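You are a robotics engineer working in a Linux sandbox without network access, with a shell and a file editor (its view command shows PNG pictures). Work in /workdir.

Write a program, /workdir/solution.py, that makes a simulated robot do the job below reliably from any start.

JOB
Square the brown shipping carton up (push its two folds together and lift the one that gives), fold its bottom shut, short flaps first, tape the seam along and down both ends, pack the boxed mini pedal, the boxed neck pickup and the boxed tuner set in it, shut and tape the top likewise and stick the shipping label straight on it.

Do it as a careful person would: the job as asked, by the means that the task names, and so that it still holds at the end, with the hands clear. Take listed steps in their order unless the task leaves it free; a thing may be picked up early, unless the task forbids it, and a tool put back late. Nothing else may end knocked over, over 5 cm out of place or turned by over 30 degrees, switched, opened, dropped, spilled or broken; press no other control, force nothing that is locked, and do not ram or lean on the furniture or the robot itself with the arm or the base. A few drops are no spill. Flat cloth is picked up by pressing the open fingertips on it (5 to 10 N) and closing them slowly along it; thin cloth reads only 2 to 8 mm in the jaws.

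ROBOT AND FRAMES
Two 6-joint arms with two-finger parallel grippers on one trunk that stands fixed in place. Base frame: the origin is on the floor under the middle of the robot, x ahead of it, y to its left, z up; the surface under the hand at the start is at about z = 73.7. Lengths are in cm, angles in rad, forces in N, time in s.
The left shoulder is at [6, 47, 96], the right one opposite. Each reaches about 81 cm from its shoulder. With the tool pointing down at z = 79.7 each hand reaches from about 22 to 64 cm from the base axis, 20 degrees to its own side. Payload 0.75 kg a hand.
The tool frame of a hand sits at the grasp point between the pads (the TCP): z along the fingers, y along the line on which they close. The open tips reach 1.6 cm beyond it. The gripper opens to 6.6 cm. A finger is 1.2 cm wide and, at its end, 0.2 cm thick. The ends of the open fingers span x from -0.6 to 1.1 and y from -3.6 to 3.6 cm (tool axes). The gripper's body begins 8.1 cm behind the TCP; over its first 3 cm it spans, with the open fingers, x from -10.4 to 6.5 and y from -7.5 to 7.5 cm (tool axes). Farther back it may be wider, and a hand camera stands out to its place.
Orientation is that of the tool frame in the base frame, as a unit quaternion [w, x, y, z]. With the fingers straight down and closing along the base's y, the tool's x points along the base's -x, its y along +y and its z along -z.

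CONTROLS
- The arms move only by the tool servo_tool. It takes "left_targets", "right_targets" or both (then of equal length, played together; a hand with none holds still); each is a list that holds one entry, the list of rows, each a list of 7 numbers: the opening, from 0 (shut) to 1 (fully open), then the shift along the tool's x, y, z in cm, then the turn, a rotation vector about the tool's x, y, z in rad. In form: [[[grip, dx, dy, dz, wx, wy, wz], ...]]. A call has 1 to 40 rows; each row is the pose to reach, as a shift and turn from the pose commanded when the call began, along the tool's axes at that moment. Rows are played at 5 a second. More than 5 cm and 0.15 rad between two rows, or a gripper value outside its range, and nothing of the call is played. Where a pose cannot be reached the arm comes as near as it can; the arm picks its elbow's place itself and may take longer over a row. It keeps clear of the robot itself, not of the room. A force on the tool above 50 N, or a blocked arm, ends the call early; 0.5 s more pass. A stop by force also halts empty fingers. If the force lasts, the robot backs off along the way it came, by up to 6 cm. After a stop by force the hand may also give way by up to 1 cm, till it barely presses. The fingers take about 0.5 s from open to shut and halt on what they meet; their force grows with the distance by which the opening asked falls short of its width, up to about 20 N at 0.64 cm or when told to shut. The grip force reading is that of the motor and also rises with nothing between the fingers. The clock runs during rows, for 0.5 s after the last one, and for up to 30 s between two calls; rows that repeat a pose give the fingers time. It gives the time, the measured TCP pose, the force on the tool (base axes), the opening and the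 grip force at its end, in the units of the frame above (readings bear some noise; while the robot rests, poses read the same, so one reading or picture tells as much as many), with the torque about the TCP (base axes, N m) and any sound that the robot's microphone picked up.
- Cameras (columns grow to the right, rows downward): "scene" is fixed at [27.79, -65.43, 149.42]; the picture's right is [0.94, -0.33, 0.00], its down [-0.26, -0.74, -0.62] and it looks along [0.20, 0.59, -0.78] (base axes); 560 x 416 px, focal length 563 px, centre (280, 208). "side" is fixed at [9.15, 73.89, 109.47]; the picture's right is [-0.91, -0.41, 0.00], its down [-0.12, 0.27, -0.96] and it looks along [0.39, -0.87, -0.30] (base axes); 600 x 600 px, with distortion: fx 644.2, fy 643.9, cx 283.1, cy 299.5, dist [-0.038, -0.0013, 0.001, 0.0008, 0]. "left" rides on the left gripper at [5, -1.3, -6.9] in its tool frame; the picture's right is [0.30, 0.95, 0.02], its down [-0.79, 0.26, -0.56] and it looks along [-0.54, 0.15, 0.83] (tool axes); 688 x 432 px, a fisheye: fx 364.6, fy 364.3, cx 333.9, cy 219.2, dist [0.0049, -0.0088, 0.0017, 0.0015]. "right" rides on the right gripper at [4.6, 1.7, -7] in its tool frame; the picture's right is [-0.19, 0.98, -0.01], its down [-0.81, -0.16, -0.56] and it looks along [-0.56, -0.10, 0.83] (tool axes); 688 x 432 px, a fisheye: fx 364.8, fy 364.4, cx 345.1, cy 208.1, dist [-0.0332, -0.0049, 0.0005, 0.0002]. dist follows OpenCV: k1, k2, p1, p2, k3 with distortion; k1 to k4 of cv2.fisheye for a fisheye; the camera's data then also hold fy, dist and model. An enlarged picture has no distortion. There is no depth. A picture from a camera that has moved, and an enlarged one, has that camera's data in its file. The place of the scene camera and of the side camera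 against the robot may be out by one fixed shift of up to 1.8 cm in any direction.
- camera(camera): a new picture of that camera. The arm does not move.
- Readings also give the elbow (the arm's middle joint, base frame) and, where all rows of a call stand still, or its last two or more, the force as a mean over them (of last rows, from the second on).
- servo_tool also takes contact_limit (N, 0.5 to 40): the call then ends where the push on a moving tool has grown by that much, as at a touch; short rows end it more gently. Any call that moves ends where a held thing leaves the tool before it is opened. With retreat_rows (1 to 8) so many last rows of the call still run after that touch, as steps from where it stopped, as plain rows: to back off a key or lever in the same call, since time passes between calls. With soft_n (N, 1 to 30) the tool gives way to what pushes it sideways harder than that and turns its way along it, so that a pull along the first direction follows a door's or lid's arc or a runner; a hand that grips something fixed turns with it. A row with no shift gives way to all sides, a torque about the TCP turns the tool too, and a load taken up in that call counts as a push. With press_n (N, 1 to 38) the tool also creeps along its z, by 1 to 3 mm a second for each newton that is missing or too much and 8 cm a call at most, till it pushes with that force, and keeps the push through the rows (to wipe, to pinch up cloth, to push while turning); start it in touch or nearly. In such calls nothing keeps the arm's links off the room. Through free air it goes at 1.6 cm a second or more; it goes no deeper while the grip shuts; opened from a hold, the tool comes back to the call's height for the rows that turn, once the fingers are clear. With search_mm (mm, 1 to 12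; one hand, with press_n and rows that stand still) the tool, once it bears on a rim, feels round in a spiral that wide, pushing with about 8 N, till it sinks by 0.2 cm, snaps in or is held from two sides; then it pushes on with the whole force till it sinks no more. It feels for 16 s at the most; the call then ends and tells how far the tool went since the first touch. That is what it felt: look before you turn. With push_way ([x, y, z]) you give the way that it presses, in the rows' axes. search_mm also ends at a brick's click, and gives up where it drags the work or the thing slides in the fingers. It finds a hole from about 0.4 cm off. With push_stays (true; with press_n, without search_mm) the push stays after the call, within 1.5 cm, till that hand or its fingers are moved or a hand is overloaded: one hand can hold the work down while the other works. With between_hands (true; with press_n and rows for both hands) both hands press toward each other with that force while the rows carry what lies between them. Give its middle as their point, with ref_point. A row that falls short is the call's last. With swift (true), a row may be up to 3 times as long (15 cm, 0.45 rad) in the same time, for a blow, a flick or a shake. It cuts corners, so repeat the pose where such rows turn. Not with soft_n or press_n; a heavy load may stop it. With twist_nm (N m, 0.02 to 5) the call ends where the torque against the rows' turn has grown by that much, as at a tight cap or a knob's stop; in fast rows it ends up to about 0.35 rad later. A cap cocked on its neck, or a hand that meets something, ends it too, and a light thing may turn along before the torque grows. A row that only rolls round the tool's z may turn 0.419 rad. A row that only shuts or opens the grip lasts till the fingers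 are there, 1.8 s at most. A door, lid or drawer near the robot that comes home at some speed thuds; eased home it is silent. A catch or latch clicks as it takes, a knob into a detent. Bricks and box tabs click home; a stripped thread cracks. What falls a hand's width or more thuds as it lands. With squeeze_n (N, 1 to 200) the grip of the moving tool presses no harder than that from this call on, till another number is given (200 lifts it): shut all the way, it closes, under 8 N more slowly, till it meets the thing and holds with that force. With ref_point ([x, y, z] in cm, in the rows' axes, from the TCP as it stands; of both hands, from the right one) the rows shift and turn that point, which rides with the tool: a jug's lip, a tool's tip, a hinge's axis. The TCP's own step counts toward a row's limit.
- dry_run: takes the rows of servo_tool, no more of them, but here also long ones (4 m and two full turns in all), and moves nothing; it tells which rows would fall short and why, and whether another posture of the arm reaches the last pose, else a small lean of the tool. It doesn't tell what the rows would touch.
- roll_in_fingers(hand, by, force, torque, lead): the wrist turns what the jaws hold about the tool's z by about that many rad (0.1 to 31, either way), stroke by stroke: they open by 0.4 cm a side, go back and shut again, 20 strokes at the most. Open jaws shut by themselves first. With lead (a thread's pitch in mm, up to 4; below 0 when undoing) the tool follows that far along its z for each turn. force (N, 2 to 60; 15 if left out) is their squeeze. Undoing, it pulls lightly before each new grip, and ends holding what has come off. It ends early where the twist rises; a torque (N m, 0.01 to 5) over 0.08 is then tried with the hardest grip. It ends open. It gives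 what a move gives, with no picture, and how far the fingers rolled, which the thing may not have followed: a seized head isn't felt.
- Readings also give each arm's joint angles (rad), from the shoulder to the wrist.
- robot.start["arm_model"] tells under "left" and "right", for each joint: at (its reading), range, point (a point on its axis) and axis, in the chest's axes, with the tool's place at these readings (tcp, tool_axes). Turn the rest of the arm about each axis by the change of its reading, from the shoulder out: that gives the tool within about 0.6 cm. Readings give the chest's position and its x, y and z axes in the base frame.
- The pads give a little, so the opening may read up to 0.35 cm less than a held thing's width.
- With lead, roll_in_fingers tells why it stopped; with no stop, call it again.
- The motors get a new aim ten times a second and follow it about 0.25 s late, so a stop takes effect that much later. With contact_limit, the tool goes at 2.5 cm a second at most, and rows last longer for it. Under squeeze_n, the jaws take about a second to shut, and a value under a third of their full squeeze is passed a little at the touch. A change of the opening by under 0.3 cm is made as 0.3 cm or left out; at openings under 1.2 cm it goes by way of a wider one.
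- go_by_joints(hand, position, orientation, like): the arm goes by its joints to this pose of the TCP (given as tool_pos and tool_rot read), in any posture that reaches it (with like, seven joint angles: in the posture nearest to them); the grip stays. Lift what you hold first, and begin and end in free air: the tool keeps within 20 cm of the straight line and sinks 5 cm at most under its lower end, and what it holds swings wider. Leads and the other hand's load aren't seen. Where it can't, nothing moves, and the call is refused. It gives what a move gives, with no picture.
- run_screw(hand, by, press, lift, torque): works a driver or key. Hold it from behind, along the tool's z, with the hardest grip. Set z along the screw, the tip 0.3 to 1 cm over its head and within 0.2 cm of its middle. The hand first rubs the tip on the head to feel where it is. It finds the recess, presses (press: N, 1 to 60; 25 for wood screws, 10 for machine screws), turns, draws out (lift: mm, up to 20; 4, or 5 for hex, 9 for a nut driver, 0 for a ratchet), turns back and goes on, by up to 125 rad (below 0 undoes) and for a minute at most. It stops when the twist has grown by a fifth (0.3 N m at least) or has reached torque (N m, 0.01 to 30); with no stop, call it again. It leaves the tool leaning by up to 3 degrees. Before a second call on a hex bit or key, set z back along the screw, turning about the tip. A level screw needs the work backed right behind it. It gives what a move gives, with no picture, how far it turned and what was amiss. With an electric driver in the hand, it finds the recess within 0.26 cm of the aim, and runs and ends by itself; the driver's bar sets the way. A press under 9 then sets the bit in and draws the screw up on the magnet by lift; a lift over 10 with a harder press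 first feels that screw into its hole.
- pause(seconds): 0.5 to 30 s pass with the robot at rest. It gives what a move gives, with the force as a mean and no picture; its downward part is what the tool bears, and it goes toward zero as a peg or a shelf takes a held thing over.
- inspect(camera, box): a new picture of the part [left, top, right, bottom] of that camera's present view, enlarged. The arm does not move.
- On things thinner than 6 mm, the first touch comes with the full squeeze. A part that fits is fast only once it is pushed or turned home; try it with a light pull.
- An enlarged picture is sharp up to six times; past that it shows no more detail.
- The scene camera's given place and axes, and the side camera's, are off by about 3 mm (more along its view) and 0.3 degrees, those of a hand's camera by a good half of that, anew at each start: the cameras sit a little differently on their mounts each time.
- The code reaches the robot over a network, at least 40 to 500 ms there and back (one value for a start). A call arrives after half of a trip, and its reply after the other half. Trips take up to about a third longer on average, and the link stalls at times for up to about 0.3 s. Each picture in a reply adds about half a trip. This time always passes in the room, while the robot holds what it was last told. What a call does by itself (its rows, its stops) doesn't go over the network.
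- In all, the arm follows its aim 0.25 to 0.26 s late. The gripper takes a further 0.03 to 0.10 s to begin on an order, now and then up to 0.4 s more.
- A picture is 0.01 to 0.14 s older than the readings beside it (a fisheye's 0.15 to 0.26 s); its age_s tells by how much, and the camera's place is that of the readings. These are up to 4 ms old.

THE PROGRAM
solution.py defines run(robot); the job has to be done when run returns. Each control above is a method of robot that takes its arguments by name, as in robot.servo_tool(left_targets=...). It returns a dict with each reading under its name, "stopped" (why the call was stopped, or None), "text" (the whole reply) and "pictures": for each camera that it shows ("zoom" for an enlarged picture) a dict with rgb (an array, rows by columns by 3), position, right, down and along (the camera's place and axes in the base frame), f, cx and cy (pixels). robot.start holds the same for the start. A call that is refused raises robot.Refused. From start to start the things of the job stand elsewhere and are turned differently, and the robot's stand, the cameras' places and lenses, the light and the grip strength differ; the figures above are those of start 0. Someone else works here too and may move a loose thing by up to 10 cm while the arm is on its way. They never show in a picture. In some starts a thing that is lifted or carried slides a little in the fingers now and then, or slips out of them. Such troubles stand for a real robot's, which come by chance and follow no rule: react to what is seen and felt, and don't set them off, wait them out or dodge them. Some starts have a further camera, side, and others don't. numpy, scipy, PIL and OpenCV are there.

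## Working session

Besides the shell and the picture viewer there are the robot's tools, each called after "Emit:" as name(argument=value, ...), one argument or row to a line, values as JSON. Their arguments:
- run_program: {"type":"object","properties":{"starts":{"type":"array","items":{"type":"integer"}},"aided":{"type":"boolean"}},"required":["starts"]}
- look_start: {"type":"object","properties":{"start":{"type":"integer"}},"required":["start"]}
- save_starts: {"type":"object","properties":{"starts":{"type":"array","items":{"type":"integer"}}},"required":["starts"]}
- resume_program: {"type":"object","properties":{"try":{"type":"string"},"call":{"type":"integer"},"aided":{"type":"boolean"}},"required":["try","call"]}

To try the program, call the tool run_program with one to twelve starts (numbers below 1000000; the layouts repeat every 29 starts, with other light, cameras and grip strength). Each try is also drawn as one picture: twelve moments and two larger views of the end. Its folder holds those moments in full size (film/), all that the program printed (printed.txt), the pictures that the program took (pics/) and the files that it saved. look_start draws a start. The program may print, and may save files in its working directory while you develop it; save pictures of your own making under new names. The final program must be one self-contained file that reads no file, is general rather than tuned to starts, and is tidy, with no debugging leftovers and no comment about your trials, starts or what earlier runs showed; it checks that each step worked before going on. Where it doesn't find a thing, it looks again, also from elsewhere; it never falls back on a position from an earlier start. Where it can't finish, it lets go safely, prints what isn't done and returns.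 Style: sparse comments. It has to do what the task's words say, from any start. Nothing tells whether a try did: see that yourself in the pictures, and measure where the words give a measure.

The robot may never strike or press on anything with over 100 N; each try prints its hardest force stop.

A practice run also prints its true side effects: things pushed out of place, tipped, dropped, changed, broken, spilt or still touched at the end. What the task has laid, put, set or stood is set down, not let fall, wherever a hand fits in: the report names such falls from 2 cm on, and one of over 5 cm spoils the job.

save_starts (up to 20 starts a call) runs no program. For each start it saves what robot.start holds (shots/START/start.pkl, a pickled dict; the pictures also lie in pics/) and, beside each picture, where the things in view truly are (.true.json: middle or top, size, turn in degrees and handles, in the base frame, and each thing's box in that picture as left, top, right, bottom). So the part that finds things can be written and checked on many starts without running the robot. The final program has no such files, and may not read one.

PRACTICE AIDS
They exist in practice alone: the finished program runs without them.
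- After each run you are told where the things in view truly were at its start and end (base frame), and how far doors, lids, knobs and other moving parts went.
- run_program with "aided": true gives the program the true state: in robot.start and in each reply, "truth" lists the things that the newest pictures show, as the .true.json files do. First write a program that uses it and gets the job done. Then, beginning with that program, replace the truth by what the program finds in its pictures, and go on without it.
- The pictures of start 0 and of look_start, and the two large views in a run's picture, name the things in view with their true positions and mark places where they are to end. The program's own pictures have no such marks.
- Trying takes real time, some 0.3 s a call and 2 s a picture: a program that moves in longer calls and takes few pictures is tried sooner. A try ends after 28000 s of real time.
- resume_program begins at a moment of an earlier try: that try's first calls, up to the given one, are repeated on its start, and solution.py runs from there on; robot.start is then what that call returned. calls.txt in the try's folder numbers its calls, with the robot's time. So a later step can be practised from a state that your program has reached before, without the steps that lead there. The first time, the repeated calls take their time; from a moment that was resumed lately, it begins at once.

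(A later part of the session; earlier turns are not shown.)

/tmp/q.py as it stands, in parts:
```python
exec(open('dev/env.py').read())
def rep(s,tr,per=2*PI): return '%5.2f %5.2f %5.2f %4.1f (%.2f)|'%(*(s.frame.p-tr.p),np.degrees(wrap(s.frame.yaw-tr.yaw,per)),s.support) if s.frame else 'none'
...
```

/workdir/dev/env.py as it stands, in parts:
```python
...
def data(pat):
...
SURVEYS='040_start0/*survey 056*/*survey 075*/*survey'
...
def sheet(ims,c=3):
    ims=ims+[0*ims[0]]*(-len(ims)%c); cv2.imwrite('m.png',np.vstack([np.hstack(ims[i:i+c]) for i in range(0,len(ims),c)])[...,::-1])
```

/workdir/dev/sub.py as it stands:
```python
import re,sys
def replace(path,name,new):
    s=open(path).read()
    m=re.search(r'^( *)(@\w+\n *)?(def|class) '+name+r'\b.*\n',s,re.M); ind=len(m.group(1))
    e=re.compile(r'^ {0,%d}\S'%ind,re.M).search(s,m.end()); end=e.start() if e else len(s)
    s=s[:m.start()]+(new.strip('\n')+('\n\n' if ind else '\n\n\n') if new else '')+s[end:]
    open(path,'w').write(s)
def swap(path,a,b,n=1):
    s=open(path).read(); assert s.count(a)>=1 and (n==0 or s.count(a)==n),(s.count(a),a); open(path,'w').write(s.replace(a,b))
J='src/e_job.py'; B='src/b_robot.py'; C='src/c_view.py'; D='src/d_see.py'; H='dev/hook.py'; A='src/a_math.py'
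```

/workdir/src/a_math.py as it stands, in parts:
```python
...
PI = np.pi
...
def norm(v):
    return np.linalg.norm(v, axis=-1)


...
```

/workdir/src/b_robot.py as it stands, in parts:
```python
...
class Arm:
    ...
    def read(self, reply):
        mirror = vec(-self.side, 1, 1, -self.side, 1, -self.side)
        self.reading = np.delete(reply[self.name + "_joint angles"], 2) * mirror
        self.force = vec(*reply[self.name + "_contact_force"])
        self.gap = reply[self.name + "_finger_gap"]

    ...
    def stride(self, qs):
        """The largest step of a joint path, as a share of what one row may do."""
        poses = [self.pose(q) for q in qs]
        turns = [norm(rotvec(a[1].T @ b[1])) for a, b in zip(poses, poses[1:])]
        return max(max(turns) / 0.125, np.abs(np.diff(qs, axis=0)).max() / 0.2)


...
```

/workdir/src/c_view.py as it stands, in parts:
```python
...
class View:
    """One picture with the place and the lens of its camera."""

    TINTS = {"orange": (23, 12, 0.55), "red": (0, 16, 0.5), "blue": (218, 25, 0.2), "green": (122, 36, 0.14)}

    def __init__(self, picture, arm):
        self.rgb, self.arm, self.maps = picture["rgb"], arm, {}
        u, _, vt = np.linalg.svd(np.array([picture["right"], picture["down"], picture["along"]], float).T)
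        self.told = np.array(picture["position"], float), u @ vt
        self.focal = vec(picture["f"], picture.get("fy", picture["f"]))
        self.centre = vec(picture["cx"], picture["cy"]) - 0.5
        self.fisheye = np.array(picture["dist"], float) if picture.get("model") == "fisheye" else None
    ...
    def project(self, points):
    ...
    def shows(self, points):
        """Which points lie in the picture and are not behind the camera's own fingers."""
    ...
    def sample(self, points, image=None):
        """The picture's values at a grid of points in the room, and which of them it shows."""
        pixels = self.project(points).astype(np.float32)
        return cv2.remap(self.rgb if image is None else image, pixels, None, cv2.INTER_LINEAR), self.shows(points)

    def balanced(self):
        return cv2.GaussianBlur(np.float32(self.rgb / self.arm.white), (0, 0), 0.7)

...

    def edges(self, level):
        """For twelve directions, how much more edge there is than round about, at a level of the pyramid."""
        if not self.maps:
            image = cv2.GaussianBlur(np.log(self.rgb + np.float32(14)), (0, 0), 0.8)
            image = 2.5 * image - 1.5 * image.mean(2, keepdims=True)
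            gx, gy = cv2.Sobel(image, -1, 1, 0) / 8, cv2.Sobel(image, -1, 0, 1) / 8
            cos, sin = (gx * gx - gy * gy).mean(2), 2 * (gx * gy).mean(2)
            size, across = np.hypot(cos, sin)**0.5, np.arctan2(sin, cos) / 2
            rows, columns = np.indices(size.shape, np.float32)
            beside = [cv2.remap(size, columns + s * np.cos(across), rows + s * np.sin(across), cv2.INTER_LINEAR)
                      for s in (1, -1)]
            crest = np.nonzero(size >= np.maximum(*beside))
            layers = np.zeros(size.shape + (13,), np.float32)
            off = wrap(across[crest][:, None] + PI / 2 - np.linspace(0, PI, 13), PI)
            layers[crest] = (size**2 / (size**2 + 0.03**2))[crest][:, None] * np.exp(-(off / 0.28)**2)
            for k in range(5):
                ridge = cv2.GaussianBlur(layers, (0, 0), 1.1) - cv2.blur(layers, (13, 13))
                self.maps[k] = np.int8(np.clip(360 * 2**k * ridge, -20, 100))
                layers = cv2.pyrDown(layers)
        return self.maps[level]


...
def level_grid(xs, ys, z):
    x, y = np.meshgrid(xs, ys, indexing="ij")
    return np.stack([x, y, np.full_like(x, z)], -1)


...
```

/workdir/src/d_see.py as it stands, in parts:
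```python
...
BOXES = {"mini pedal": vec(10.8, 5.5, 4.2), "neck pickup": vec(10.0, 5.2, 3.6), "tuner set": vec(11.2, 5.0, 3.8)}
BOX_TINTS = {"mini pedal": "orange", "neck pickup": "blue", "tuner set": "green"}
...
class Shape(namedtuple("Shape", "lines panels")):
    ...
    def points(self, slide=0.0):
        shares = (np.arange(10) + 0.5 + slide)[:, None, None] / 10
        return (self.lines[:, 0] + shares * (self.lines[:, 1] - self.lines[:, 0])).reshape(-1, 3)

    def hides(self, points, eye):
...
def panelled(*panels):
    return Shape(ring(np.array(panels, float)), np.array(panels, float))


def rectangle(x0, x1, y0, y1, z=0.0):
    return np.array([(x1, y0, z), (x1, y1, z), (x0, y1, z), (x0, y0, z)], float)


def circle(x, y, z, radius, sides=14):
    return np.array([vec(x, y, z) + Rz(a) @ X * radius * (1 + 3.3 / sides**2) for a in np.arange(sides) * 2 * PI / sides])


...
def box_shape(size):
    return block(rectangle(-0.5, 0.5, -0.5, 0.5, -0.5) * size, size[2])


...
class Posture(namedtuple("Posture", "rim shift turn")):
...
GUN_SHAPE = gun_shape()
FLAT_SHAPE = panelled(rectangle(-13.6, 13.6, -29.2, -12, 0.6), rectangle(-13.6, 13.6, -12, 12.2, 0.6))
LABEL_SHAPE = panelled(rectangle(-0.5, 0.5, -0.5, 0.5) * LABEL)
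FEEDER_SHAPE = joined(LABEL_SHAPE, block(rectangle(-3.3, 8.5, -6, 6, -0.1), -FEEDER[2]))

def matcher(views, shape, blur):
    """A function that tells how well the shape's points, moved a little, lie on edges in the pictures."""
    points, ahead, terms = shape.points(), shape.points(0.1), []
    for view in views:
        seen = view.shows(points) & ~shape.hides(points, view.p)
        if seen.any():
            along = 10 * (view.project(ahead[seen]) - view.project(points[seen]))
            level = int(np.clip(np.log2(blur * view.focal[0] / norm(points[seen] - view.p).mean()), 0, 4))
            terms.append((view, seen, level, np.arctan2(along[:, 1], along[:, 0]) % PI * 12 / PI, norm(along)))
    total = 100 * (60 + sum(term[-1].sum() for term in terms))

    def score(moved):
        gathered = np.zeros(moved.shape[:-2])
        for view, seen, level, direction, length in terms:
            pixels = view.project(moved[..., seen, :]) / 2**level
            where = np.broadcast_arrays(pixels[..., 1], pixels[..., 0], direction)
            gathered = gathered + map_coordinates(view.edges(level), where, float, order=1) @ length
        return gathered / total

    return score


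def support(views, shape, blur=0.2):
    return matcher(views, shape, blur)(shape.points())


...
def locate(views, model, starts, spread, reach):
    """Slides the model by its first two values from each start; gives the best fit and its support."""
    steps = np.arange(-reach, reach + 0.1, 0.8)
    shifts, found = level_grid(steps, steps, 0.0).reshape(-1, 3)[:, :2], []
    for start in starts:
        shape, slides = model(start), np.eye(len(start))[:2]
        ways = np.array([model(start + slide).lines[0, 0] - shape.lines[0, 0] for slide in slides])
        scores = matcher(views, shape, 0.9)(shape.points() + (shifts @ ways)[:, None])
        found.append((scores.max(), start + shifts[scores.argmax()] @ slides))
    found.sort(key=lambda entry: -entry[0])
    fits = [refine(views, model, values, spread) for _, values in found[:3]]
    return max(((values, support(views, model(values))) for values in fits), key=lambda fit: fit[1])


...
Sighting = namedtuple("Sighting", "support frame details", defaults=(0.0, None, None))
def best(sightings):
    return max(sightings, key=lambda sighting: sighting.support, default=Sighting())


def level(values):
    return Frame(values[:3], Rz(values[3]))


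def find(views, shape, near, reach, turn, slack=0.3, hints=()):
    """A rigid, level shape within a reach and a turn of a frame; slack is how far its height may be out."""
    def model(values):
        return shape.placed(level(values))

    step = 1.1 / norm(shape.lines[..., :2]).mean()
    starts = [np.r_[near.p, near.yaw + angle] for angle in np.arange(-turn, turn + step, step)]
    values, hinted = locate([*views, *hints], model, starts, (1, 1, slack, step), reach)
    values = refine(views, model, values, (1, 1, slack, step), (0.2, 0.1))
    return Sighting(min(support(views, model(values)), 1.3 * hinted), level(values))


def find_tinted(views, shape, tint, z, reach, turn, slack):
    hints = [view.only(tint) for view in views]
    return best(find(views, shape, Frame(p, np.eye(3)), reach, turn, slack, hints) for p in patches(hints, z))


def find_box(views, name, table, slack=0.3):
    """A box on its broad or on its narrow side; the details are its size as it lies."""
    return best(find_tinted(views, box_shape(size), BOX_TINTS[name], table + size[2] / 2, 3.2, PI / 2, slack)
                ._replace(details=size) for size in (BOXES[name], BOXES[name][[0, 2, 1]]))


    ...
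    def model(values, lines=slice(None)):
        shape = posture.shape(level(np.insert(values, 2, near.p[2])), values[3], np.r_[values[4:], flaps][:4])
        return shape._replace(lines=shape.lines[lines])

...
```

View /workdir/m.png

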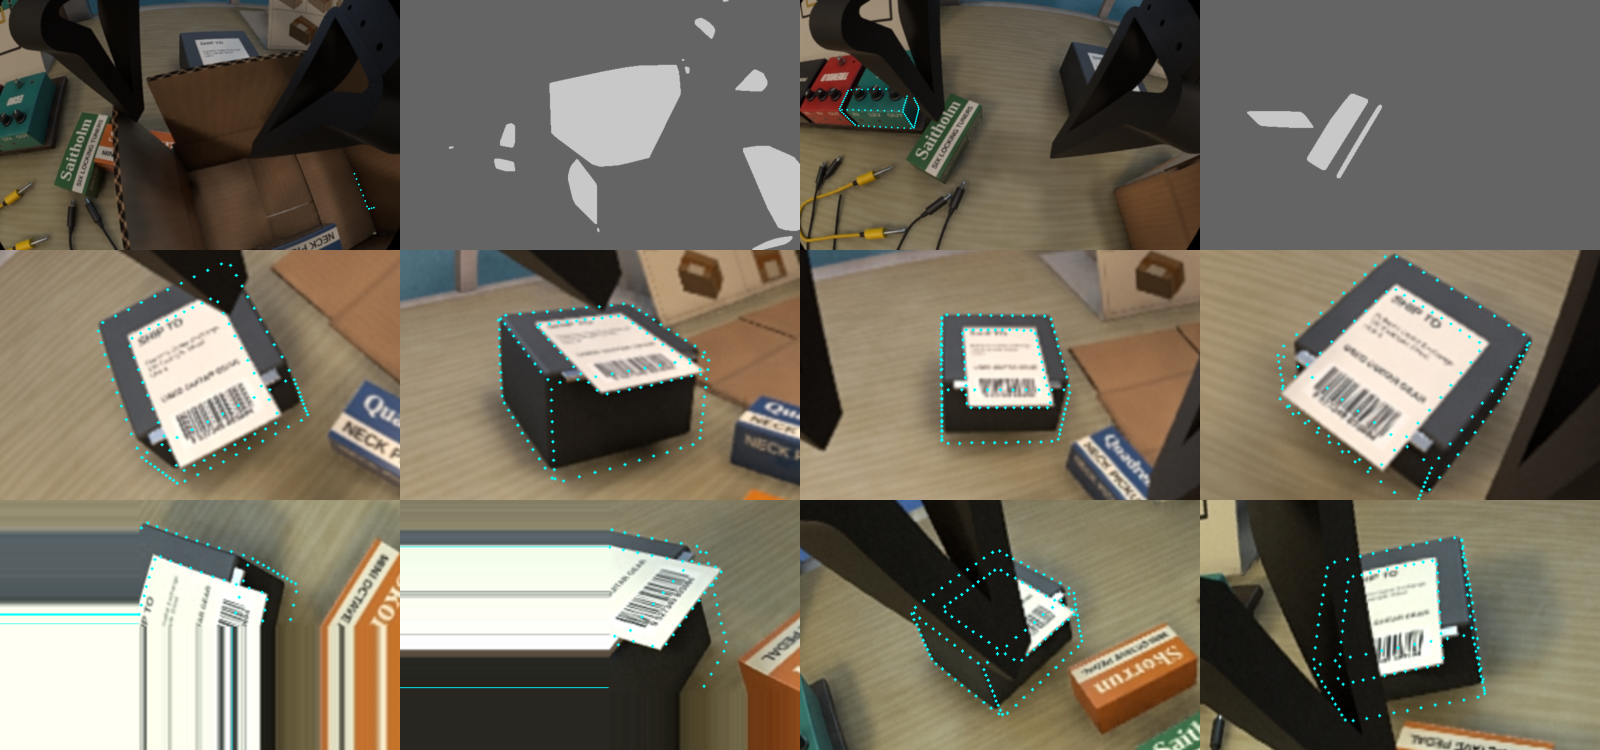

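```bash
cd /workdir && python3 - <<'E'
exec(open('dev/sub.py').read())
swap(D,"rectangle(-3.3, 8.5, -6, 6, -0.1)","rectangle(-2.1, 8.5, -6, 6, -0.1)")
swap(D,"rectangle(-13.6, 13.6, -29.2, -12, 0.6), rectangle(-13.6, 13.6, -12, 12.2, 0.6)","rectangle(-13.6, 13.6, -29.2, -5.1, 0.6), rectangle(-13.6, 13.6, -5.1, 12.2, 0.6)")
swap(C,'(122, 36, 0.14)','(120, 34, 0.14)')
swap(D,'''    return Sighting(min(support(views, model(values)), 1.3 * hinted), level(values))
''','''    shown = max(view.shows(model(values).points()).mean() for view in views)
    return Sighting(min(support(views, model(values)), 1.3 * hinted) * min(1, shown / 0.6), level(values))
''')
swap(D,'''    return best(find_tinted(views, box_shape(size), BOX_TINTS[name], table + size[2] / 2, 3.2, PI / 2, slack)
                ._replace(details=size) for size in (BOXES[name], BOXES[name][[0, 2, 1]]))
''','''    found = [find_tinted(views, box_shape(size), BOX_TINTS[name], table + size[2] / 2, 3.2, PI / 2, slack)
             ._replace(details=size) for size in (BOXES[name], BOXES[name][[0, 2, 1]])]
    return found[int(found[1].support > 1.3 * found[0].support)]
''')
E
sed -i "s#data('075\*/\*flat.*')#data('075*/*flat 075_start9/*box')#" /tmp/q.py
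python3 /tmp/q.py a > /tmp/a.txt 2>&1 & python3 /tmp/q.py b; wait; cat /tmp/a.txt
```

```text
s1 045_flat -0.00  0.49  0.49  1.3 (0.27)| 1
s1 052_flat  0.07  0.62  0.34 -0.6 (0.25)| 1
s10 059_flat -0.12 -0.28  0.50  0.6 (0.27)| 1
s10 066_flat  0.22 -0.31  0.40  0.4 (0.22)| 1
s3 045_flat  0.18  0.26  0.62  0.0 (0.26)| 1
s3 052_flat  0.24  0.35  0.60 -0.1 (0.23)| 1
s4 073_flat  0.07  0.26  0.38  0.4 (0.23)| 1
s4 080_flat  0.29  0.42  0.34  0.4 (0.25)| 1
s5 059_flat -0.32 -0.03  0.65  1.2 (0.28)| 1
s5 066_flat -0.37 -0.02  0.62  1.6 (0.25)| 1
s8 031_flat -0.32  0.19  0.59  1.4 (0.29)| 1
s8 038_flat -0.21  0.07  0.27  0.2 (0.16)| 1
s8 060_flat -0.27  0.14  0.56  1.1 (0.29)| 1
s9 030_box  0.21 -0.02 -0.38  0.1 (0.35)|[11.2  5.   3.8] 1
s9 045_flat  0.01 -0.17  0.66  0.7 (0.23)| 1
s9 052_flat  0.44 -0.07  0.55  0.4 (0.21)| 1
s9 280_box  0.23 -0.01 -0.34 -0.2 (0.49)|[10.   5.2  3.6] 1
s9 301_box -2.32 -9.63  0.56 19.6 (0.15)|[10.8  4.2  5.5] 3
s9 309_box  0.11 -0.01 -0.05 -0.4 (0.38)|[10.8  5.5  4.2] 2
s9 328_box  0.11  0.02 -0.05 -0.6 (0.37)|[11.2  5.   3.8] 2
040s0   0.08 -0.21 -0.16  0.2 (0.46)|  0.23  0.06  0.87  0.2 (0.23)|  0.70 -0.22  0.16  0.5 (0.34)| 46
056s14 -0.29  0.06  0.07 -0.5 (0.47)| -0.38  0.33  0.66 -0.4 (0.28)| -0.11  0.01 -0.04  0.8 (0.35)| 35
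056s16  0.30  0.12 -0.08 -0.2 (0.50)|  0.20  0.09  0.49  0.0 (0.25)|  0.50  0.29 -0.01  0.0 (0.34)| 38
056s17  0.04  0.03 -0.10  0.1 (0.43)| -0.01  0.50  0.89  0.2 (0.28)|  0.25  0.18  0.33  0.3 (0.36)| 25
056s2  -0.29 -0.17  0.14  0.1 (0.41)| -0.26  0.33  0.69 -0.2 (0.27)|  0.01 -0.10 -0.38  0.2 (0.35)| 28
056s7  -0.04 -0.17 -0.01 -0.3 (0.47)| -0.08 -0.17  0.35  0.4 (0.24)|  0.05 -0.24  0.07  0.1 (0.36)| 35
075s1  -0.01  0.43  0.16 -0.2 (0.45)| -0.05  0.33  0.61  0.7 (0.22)|  0.18  0.47  0.04  0.7 (0.35)| 25
075s10  0.16 -0.25 -0.06  0.2 (0.48)|  0.04 -0.47  0.60 -0.1 (0.23)|  0.29 -0.41  0.10  0.5 (0.39)| 32
075s3  -0.19  0.08  0.13  0.0 (0.39)| -0.14  0.52  0.83  0.2 (0.27)| -0.01  0.18  0.16  0.7 (0.37)| 33
075s4   0.02  0.11  0.06  0.1 (0.43)| -0.14  0.08  0.42  0.4 (0.23)|  0.00  0.16 -0.02  0.2 (0.37)| 33
075s5  -0.05 -0.04 -0.08  0.1 (0.43)|  0.12 -0.11  0.71  0.1 (0.27)|  0.09  0.15  0.07  0.8 (0.40)| 29
075s6  -0.08 -0.27 -0.19  0.2 (0.44)| -0.09 -0.46 -0.08  1.0 (0.24)| -0.05 -0.13 -0.18  0.4 (0.35)| 35
075s8  -18.14 -6.71 -0.91 -28.6 (0.06)| -0.13  0.47  0.59  0.4 (0.27)|  0.13  0.22  0.07 -0.2 (0.35)| 47
075s9  -0.04 -0.13  0.21 -0.2 (0.43)|  0.11  0.23  0.84  0.4 (0.24)|  0.33 -0.17  0.01  0.4 (0.40)| 37
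```

```bash
cd /workdir && python3 - <<'E'
exec(open('dev/sub.py').read())
swap(D,"FLAT_SHAPE = panelled(rectangle(-13.6, 13.6, -29.2, -5.1, 0.6), rectangle(-13.6, 13.6, -5.1, 12.2, 0.6))",
'''FLAT_SHAPE = panelled(*[[(13.6, -5.1, 1.3), (13.6, y, z), (-13.6, y, z), (-13.6, -5.1, 1.3)]
                        for y, z in ((-29.15, 1.15), (12.15, 0.55))])''')
swap(D,'''    for view in views:
        seen = view.shows(points) & ~shape.hides(points, view.p)
        if seen.any():
            along = 10 * (view.project(ahead[seen]) - view.project(points[seen]))
            level = int(np.clip(np.log2(blur * view.focal[0] / norm(points[seen] - view.p).mean()), 0, 4))
            terms.append((view, seen, level, np.arctan2(along[:, 1], along[:, 0]) % PI * 12 / PI, norm(along)))
''','''    stride = np.clip(0.25 * blur // norm(ahead - points), 1, 10)
    used = np.flatnonzero(np.arange(len(points)) // len(shape.lines) % stride == stride // 2)
    for view in views:
        seen = used[view.shows(points[used]) & ~shape.hides(points[used], view.p)]
        if len(seen):
            along = 10 * stride[seen, None] * (view.project(ahead[seen]) - view.project(points[seen]))
            octave = int(np.clip(np.log2(blur * view.focal[0] / norm(points[seen] - view.p).mean()), 0, 4))
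            terms.append((view, seen, octave, np.arctan2(along[:, 1], along[:, 0]) % PI * 12 / PI, norm(along)))
''')
swap(D,'''        for view, seen, level, direction, length in terms:
            pixels = view.project(moved[..., seen, :]) / 2**level''','''        for view, seen, octave, direction, length in terms:
            pixels = view.project(moved[..., seen, :]) / 2**octave''')
swap(D,"view.edges(level)","view.edges(octave)")
swap(C,"def edges(self, level)","def edges(self, octave)"); swap(C,"self.maps[level]","self.maps[octave]"); swap(C,"at a level of the pyramid","in an octave of the pyramid")
swap(D,'''    steps = np.arange(-reach, reach + 0.1, 0.8)
    shifts, found = level_grid(steps, steps, 0.0).reshape(-1, 3)[:, :2], []
    for start in starts:
        shape, slides = model(start), np.eye(len(start))[:2]
''','''    def square(steps):
        return level_grid(steps, steps, 0.0).reshape(-1, 3)[:, :2]

    half = reach / np.ceil(reach / 6.5)
    shifts, slides, found = square(np.arange(-half, half + 0.4, 0.8)), np.eye(len(spread))[:2], []
    for start in [s + tile @ slides for tile in square(np.arange(half - reach, reach, 2 * half)) for s in starts]:
        shape = model(start)
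''')
s=open(D).read()+'''def clutter(views, table):
    """Points on the left where the pictures do not show bare bench."""
    grid = level_grid(np.arange(16, 66, 0.125), np.arange(6, 60, 0.125), table + 0.2)
    samples = [view.sample(grid, np.log(view.balanced() + 0.03)) for view in views]
    usual = np.median(np.concatenate([image[shown & (grid[..., 0] > 32)] for image, shown in samples]), 0)
    votes = 0
    for image, shown in samples:
        change = cv2.blur(image, (3, 3)) - usual
        light = change.mean(2)
        thin = cv2.morphologyEx(light, cv2.MORPH_BLACKHAT, np.ones((11, 11)))
        odd = (change.std(2) > 0.13) | (light < -0.7) | (thin > 0.25)
        votes = votes + shown * (cv2.dilate(np.uint8(odd), np.ones((5, 5))) - 0.55)
    return grid[::4, ::4][votes[::4, ::4] >= 0]


'''
open(D,'w').write(s)
E
cat > /tmp/v.py <<'E'
exec(open('dev/env.py').read())
I=[]
for n,d in data(SURVEYS):
    L=[v for v in d['views'] if v.arm and v.arm.name=='left']; G=level_grid(np.arange(66,16,-1/6),np.arange(60,6,-1/6),d['table'])
    S=[v.sample(G) for v in L]; im=np.uint8(np.ma.median(np.ma.array([a for a,b in S],mask=[~np.dstack([b]*3) for a,b in S]),0).filled(0)).copy()
    for x,y,_ in clutter(L,d['table']): cv2.circle(im,(int((60-y)*6),int((66-x)*6)),0,(0,255,255),-1)
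    cv2.putText(im,n[3:6],(5,20),0,.7,(255,255,255),2); I.append(im)
sheet(I,5)
E
sed -i "s#data('075\*/\*flat.*')#data('075*/d_0[45]*flat')#" /tmp/q.py
python3 /tmp/q.py a > /tmp/a.txt 2>&1 & python3 /tmp/q.py b; python3 /tmp/v.py; wait; cat /tmp/a.txt
```

```text
s1 045_flat  0.21  0.45  0.02  0.3 (0.28)| 1
s1 052_flat  0.07  0.47  0.01 -0.6 (0.34)| 1
s10 059_flat  0.11 -0.34  0.01 -0.2 (0.31)| 1
s3 045_flat  0.11  0.20  0.23 -0.7 (0.28)| 1
s3 052_flat -0.06  0.30  0.08  0.1 (0.22)| 1
s5 059_flat -0.10 -0.08  0.06  0.7 (0.30)| 1
s9 045_flat  0.14 -0.15  0.10  0.3 (0.27)| 1
s9 052_flat  0.10 -0.04  0.02  0.5 (0.26)| 1
040s0   0.08 -0.21 -0.16  0.1 (0.46)|  0.30 -0.40  0.07  0.1 (0.28)|  0.70 -0.22  0.17  0.5 (0.34)| 20
056s14 -0.28  0.06  0.06 -0.5 (0.47)| -0.22 -0.14 -0.02 -0.4 (0.32)| -0.09  0.00 -0.08  0.9 (0.35)| 17
056s16  0.30  0.12 -0.08 -0.2 (0.50)|  0.25  0.06 -0.14 -0.1 (0.33)|  0.50  0.29 -0.01  0.0 (0.34)| 19
056s17  0.03  0.03 -0.10  0.1 (0.43)| -0.03 -0.04  0.24  0.3 (0.34)|  0.25  0.17  0.32  0.3 (0.36)| 15
056s2  -0.29 -0.17  0.13  0.1 (0.40)| -0.37 -0.23  0.07 -0.2 (0.33)|  0.01 -0.10 -0.38  0.1 (0.35)| 15
056s7  -0.04 -0.17 -0.02 -0.4 (0.47)|  0.01 -0.26 -0.12 -0.1 (0.29)|  0.07 -0.25  0.02  0.1 (0.36)| 17
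075s1  -0.01  0.43  0.16 -0.2 (0.45)|  0.04  0.28  0.12  0.4 (0.30)|  0.18  0.46  0.03  0.7 (0.35)| 14
075s10  0.16 -0.25 -0.05  0.2 (0.48)|  0.09 -0.52 -0.03 -0.1 (0.30)|  0.30 -0.42  0.10  0.5 (0.39)| 16
075s3  -0.18  0.08  0.12  0.1 (0.39)| -0.03 -0.00  0.14 -0.1 (0.33)| -0.02  0.18  0.18  0.6 (0.38)| 17
075s4   0.03  0.11  0.06  0.1 (0.43)| -0.09  0.06 -0.02 -0.1 (0.32)|  0.00  0.15 -0.04  0.2 (0.37)| 17
075s5  -0.05 -0.04 -0.08  0.1 (0.43)|  0.00 -0.15  0.07  0.4 (0.35)|  0.09  0.15  0.06  0.8 (0.40)| 15
075s6  -0.08 -0.27 -0.19  0.2 (0.44)| -0.13 -0.38 -0.22  0.5 (0.31)| -0.06 -0.13 -0.18  0.4 (0.36)| 17
075s8   0.02  0.05  0.04  0.1 (0.47)|  0.01 -0.03 -0.13  0.3 (0.32)|  0.13  0.22  0.08 -0.2 (0.35)| 19
075s9  -0.04 -0.13  0.21 -0.2 (0.43)|  0.09 -0.34  0.16  0.4 (0.30)|  0.33 -0.16  0.02  0.4 (0.40)| 16
```

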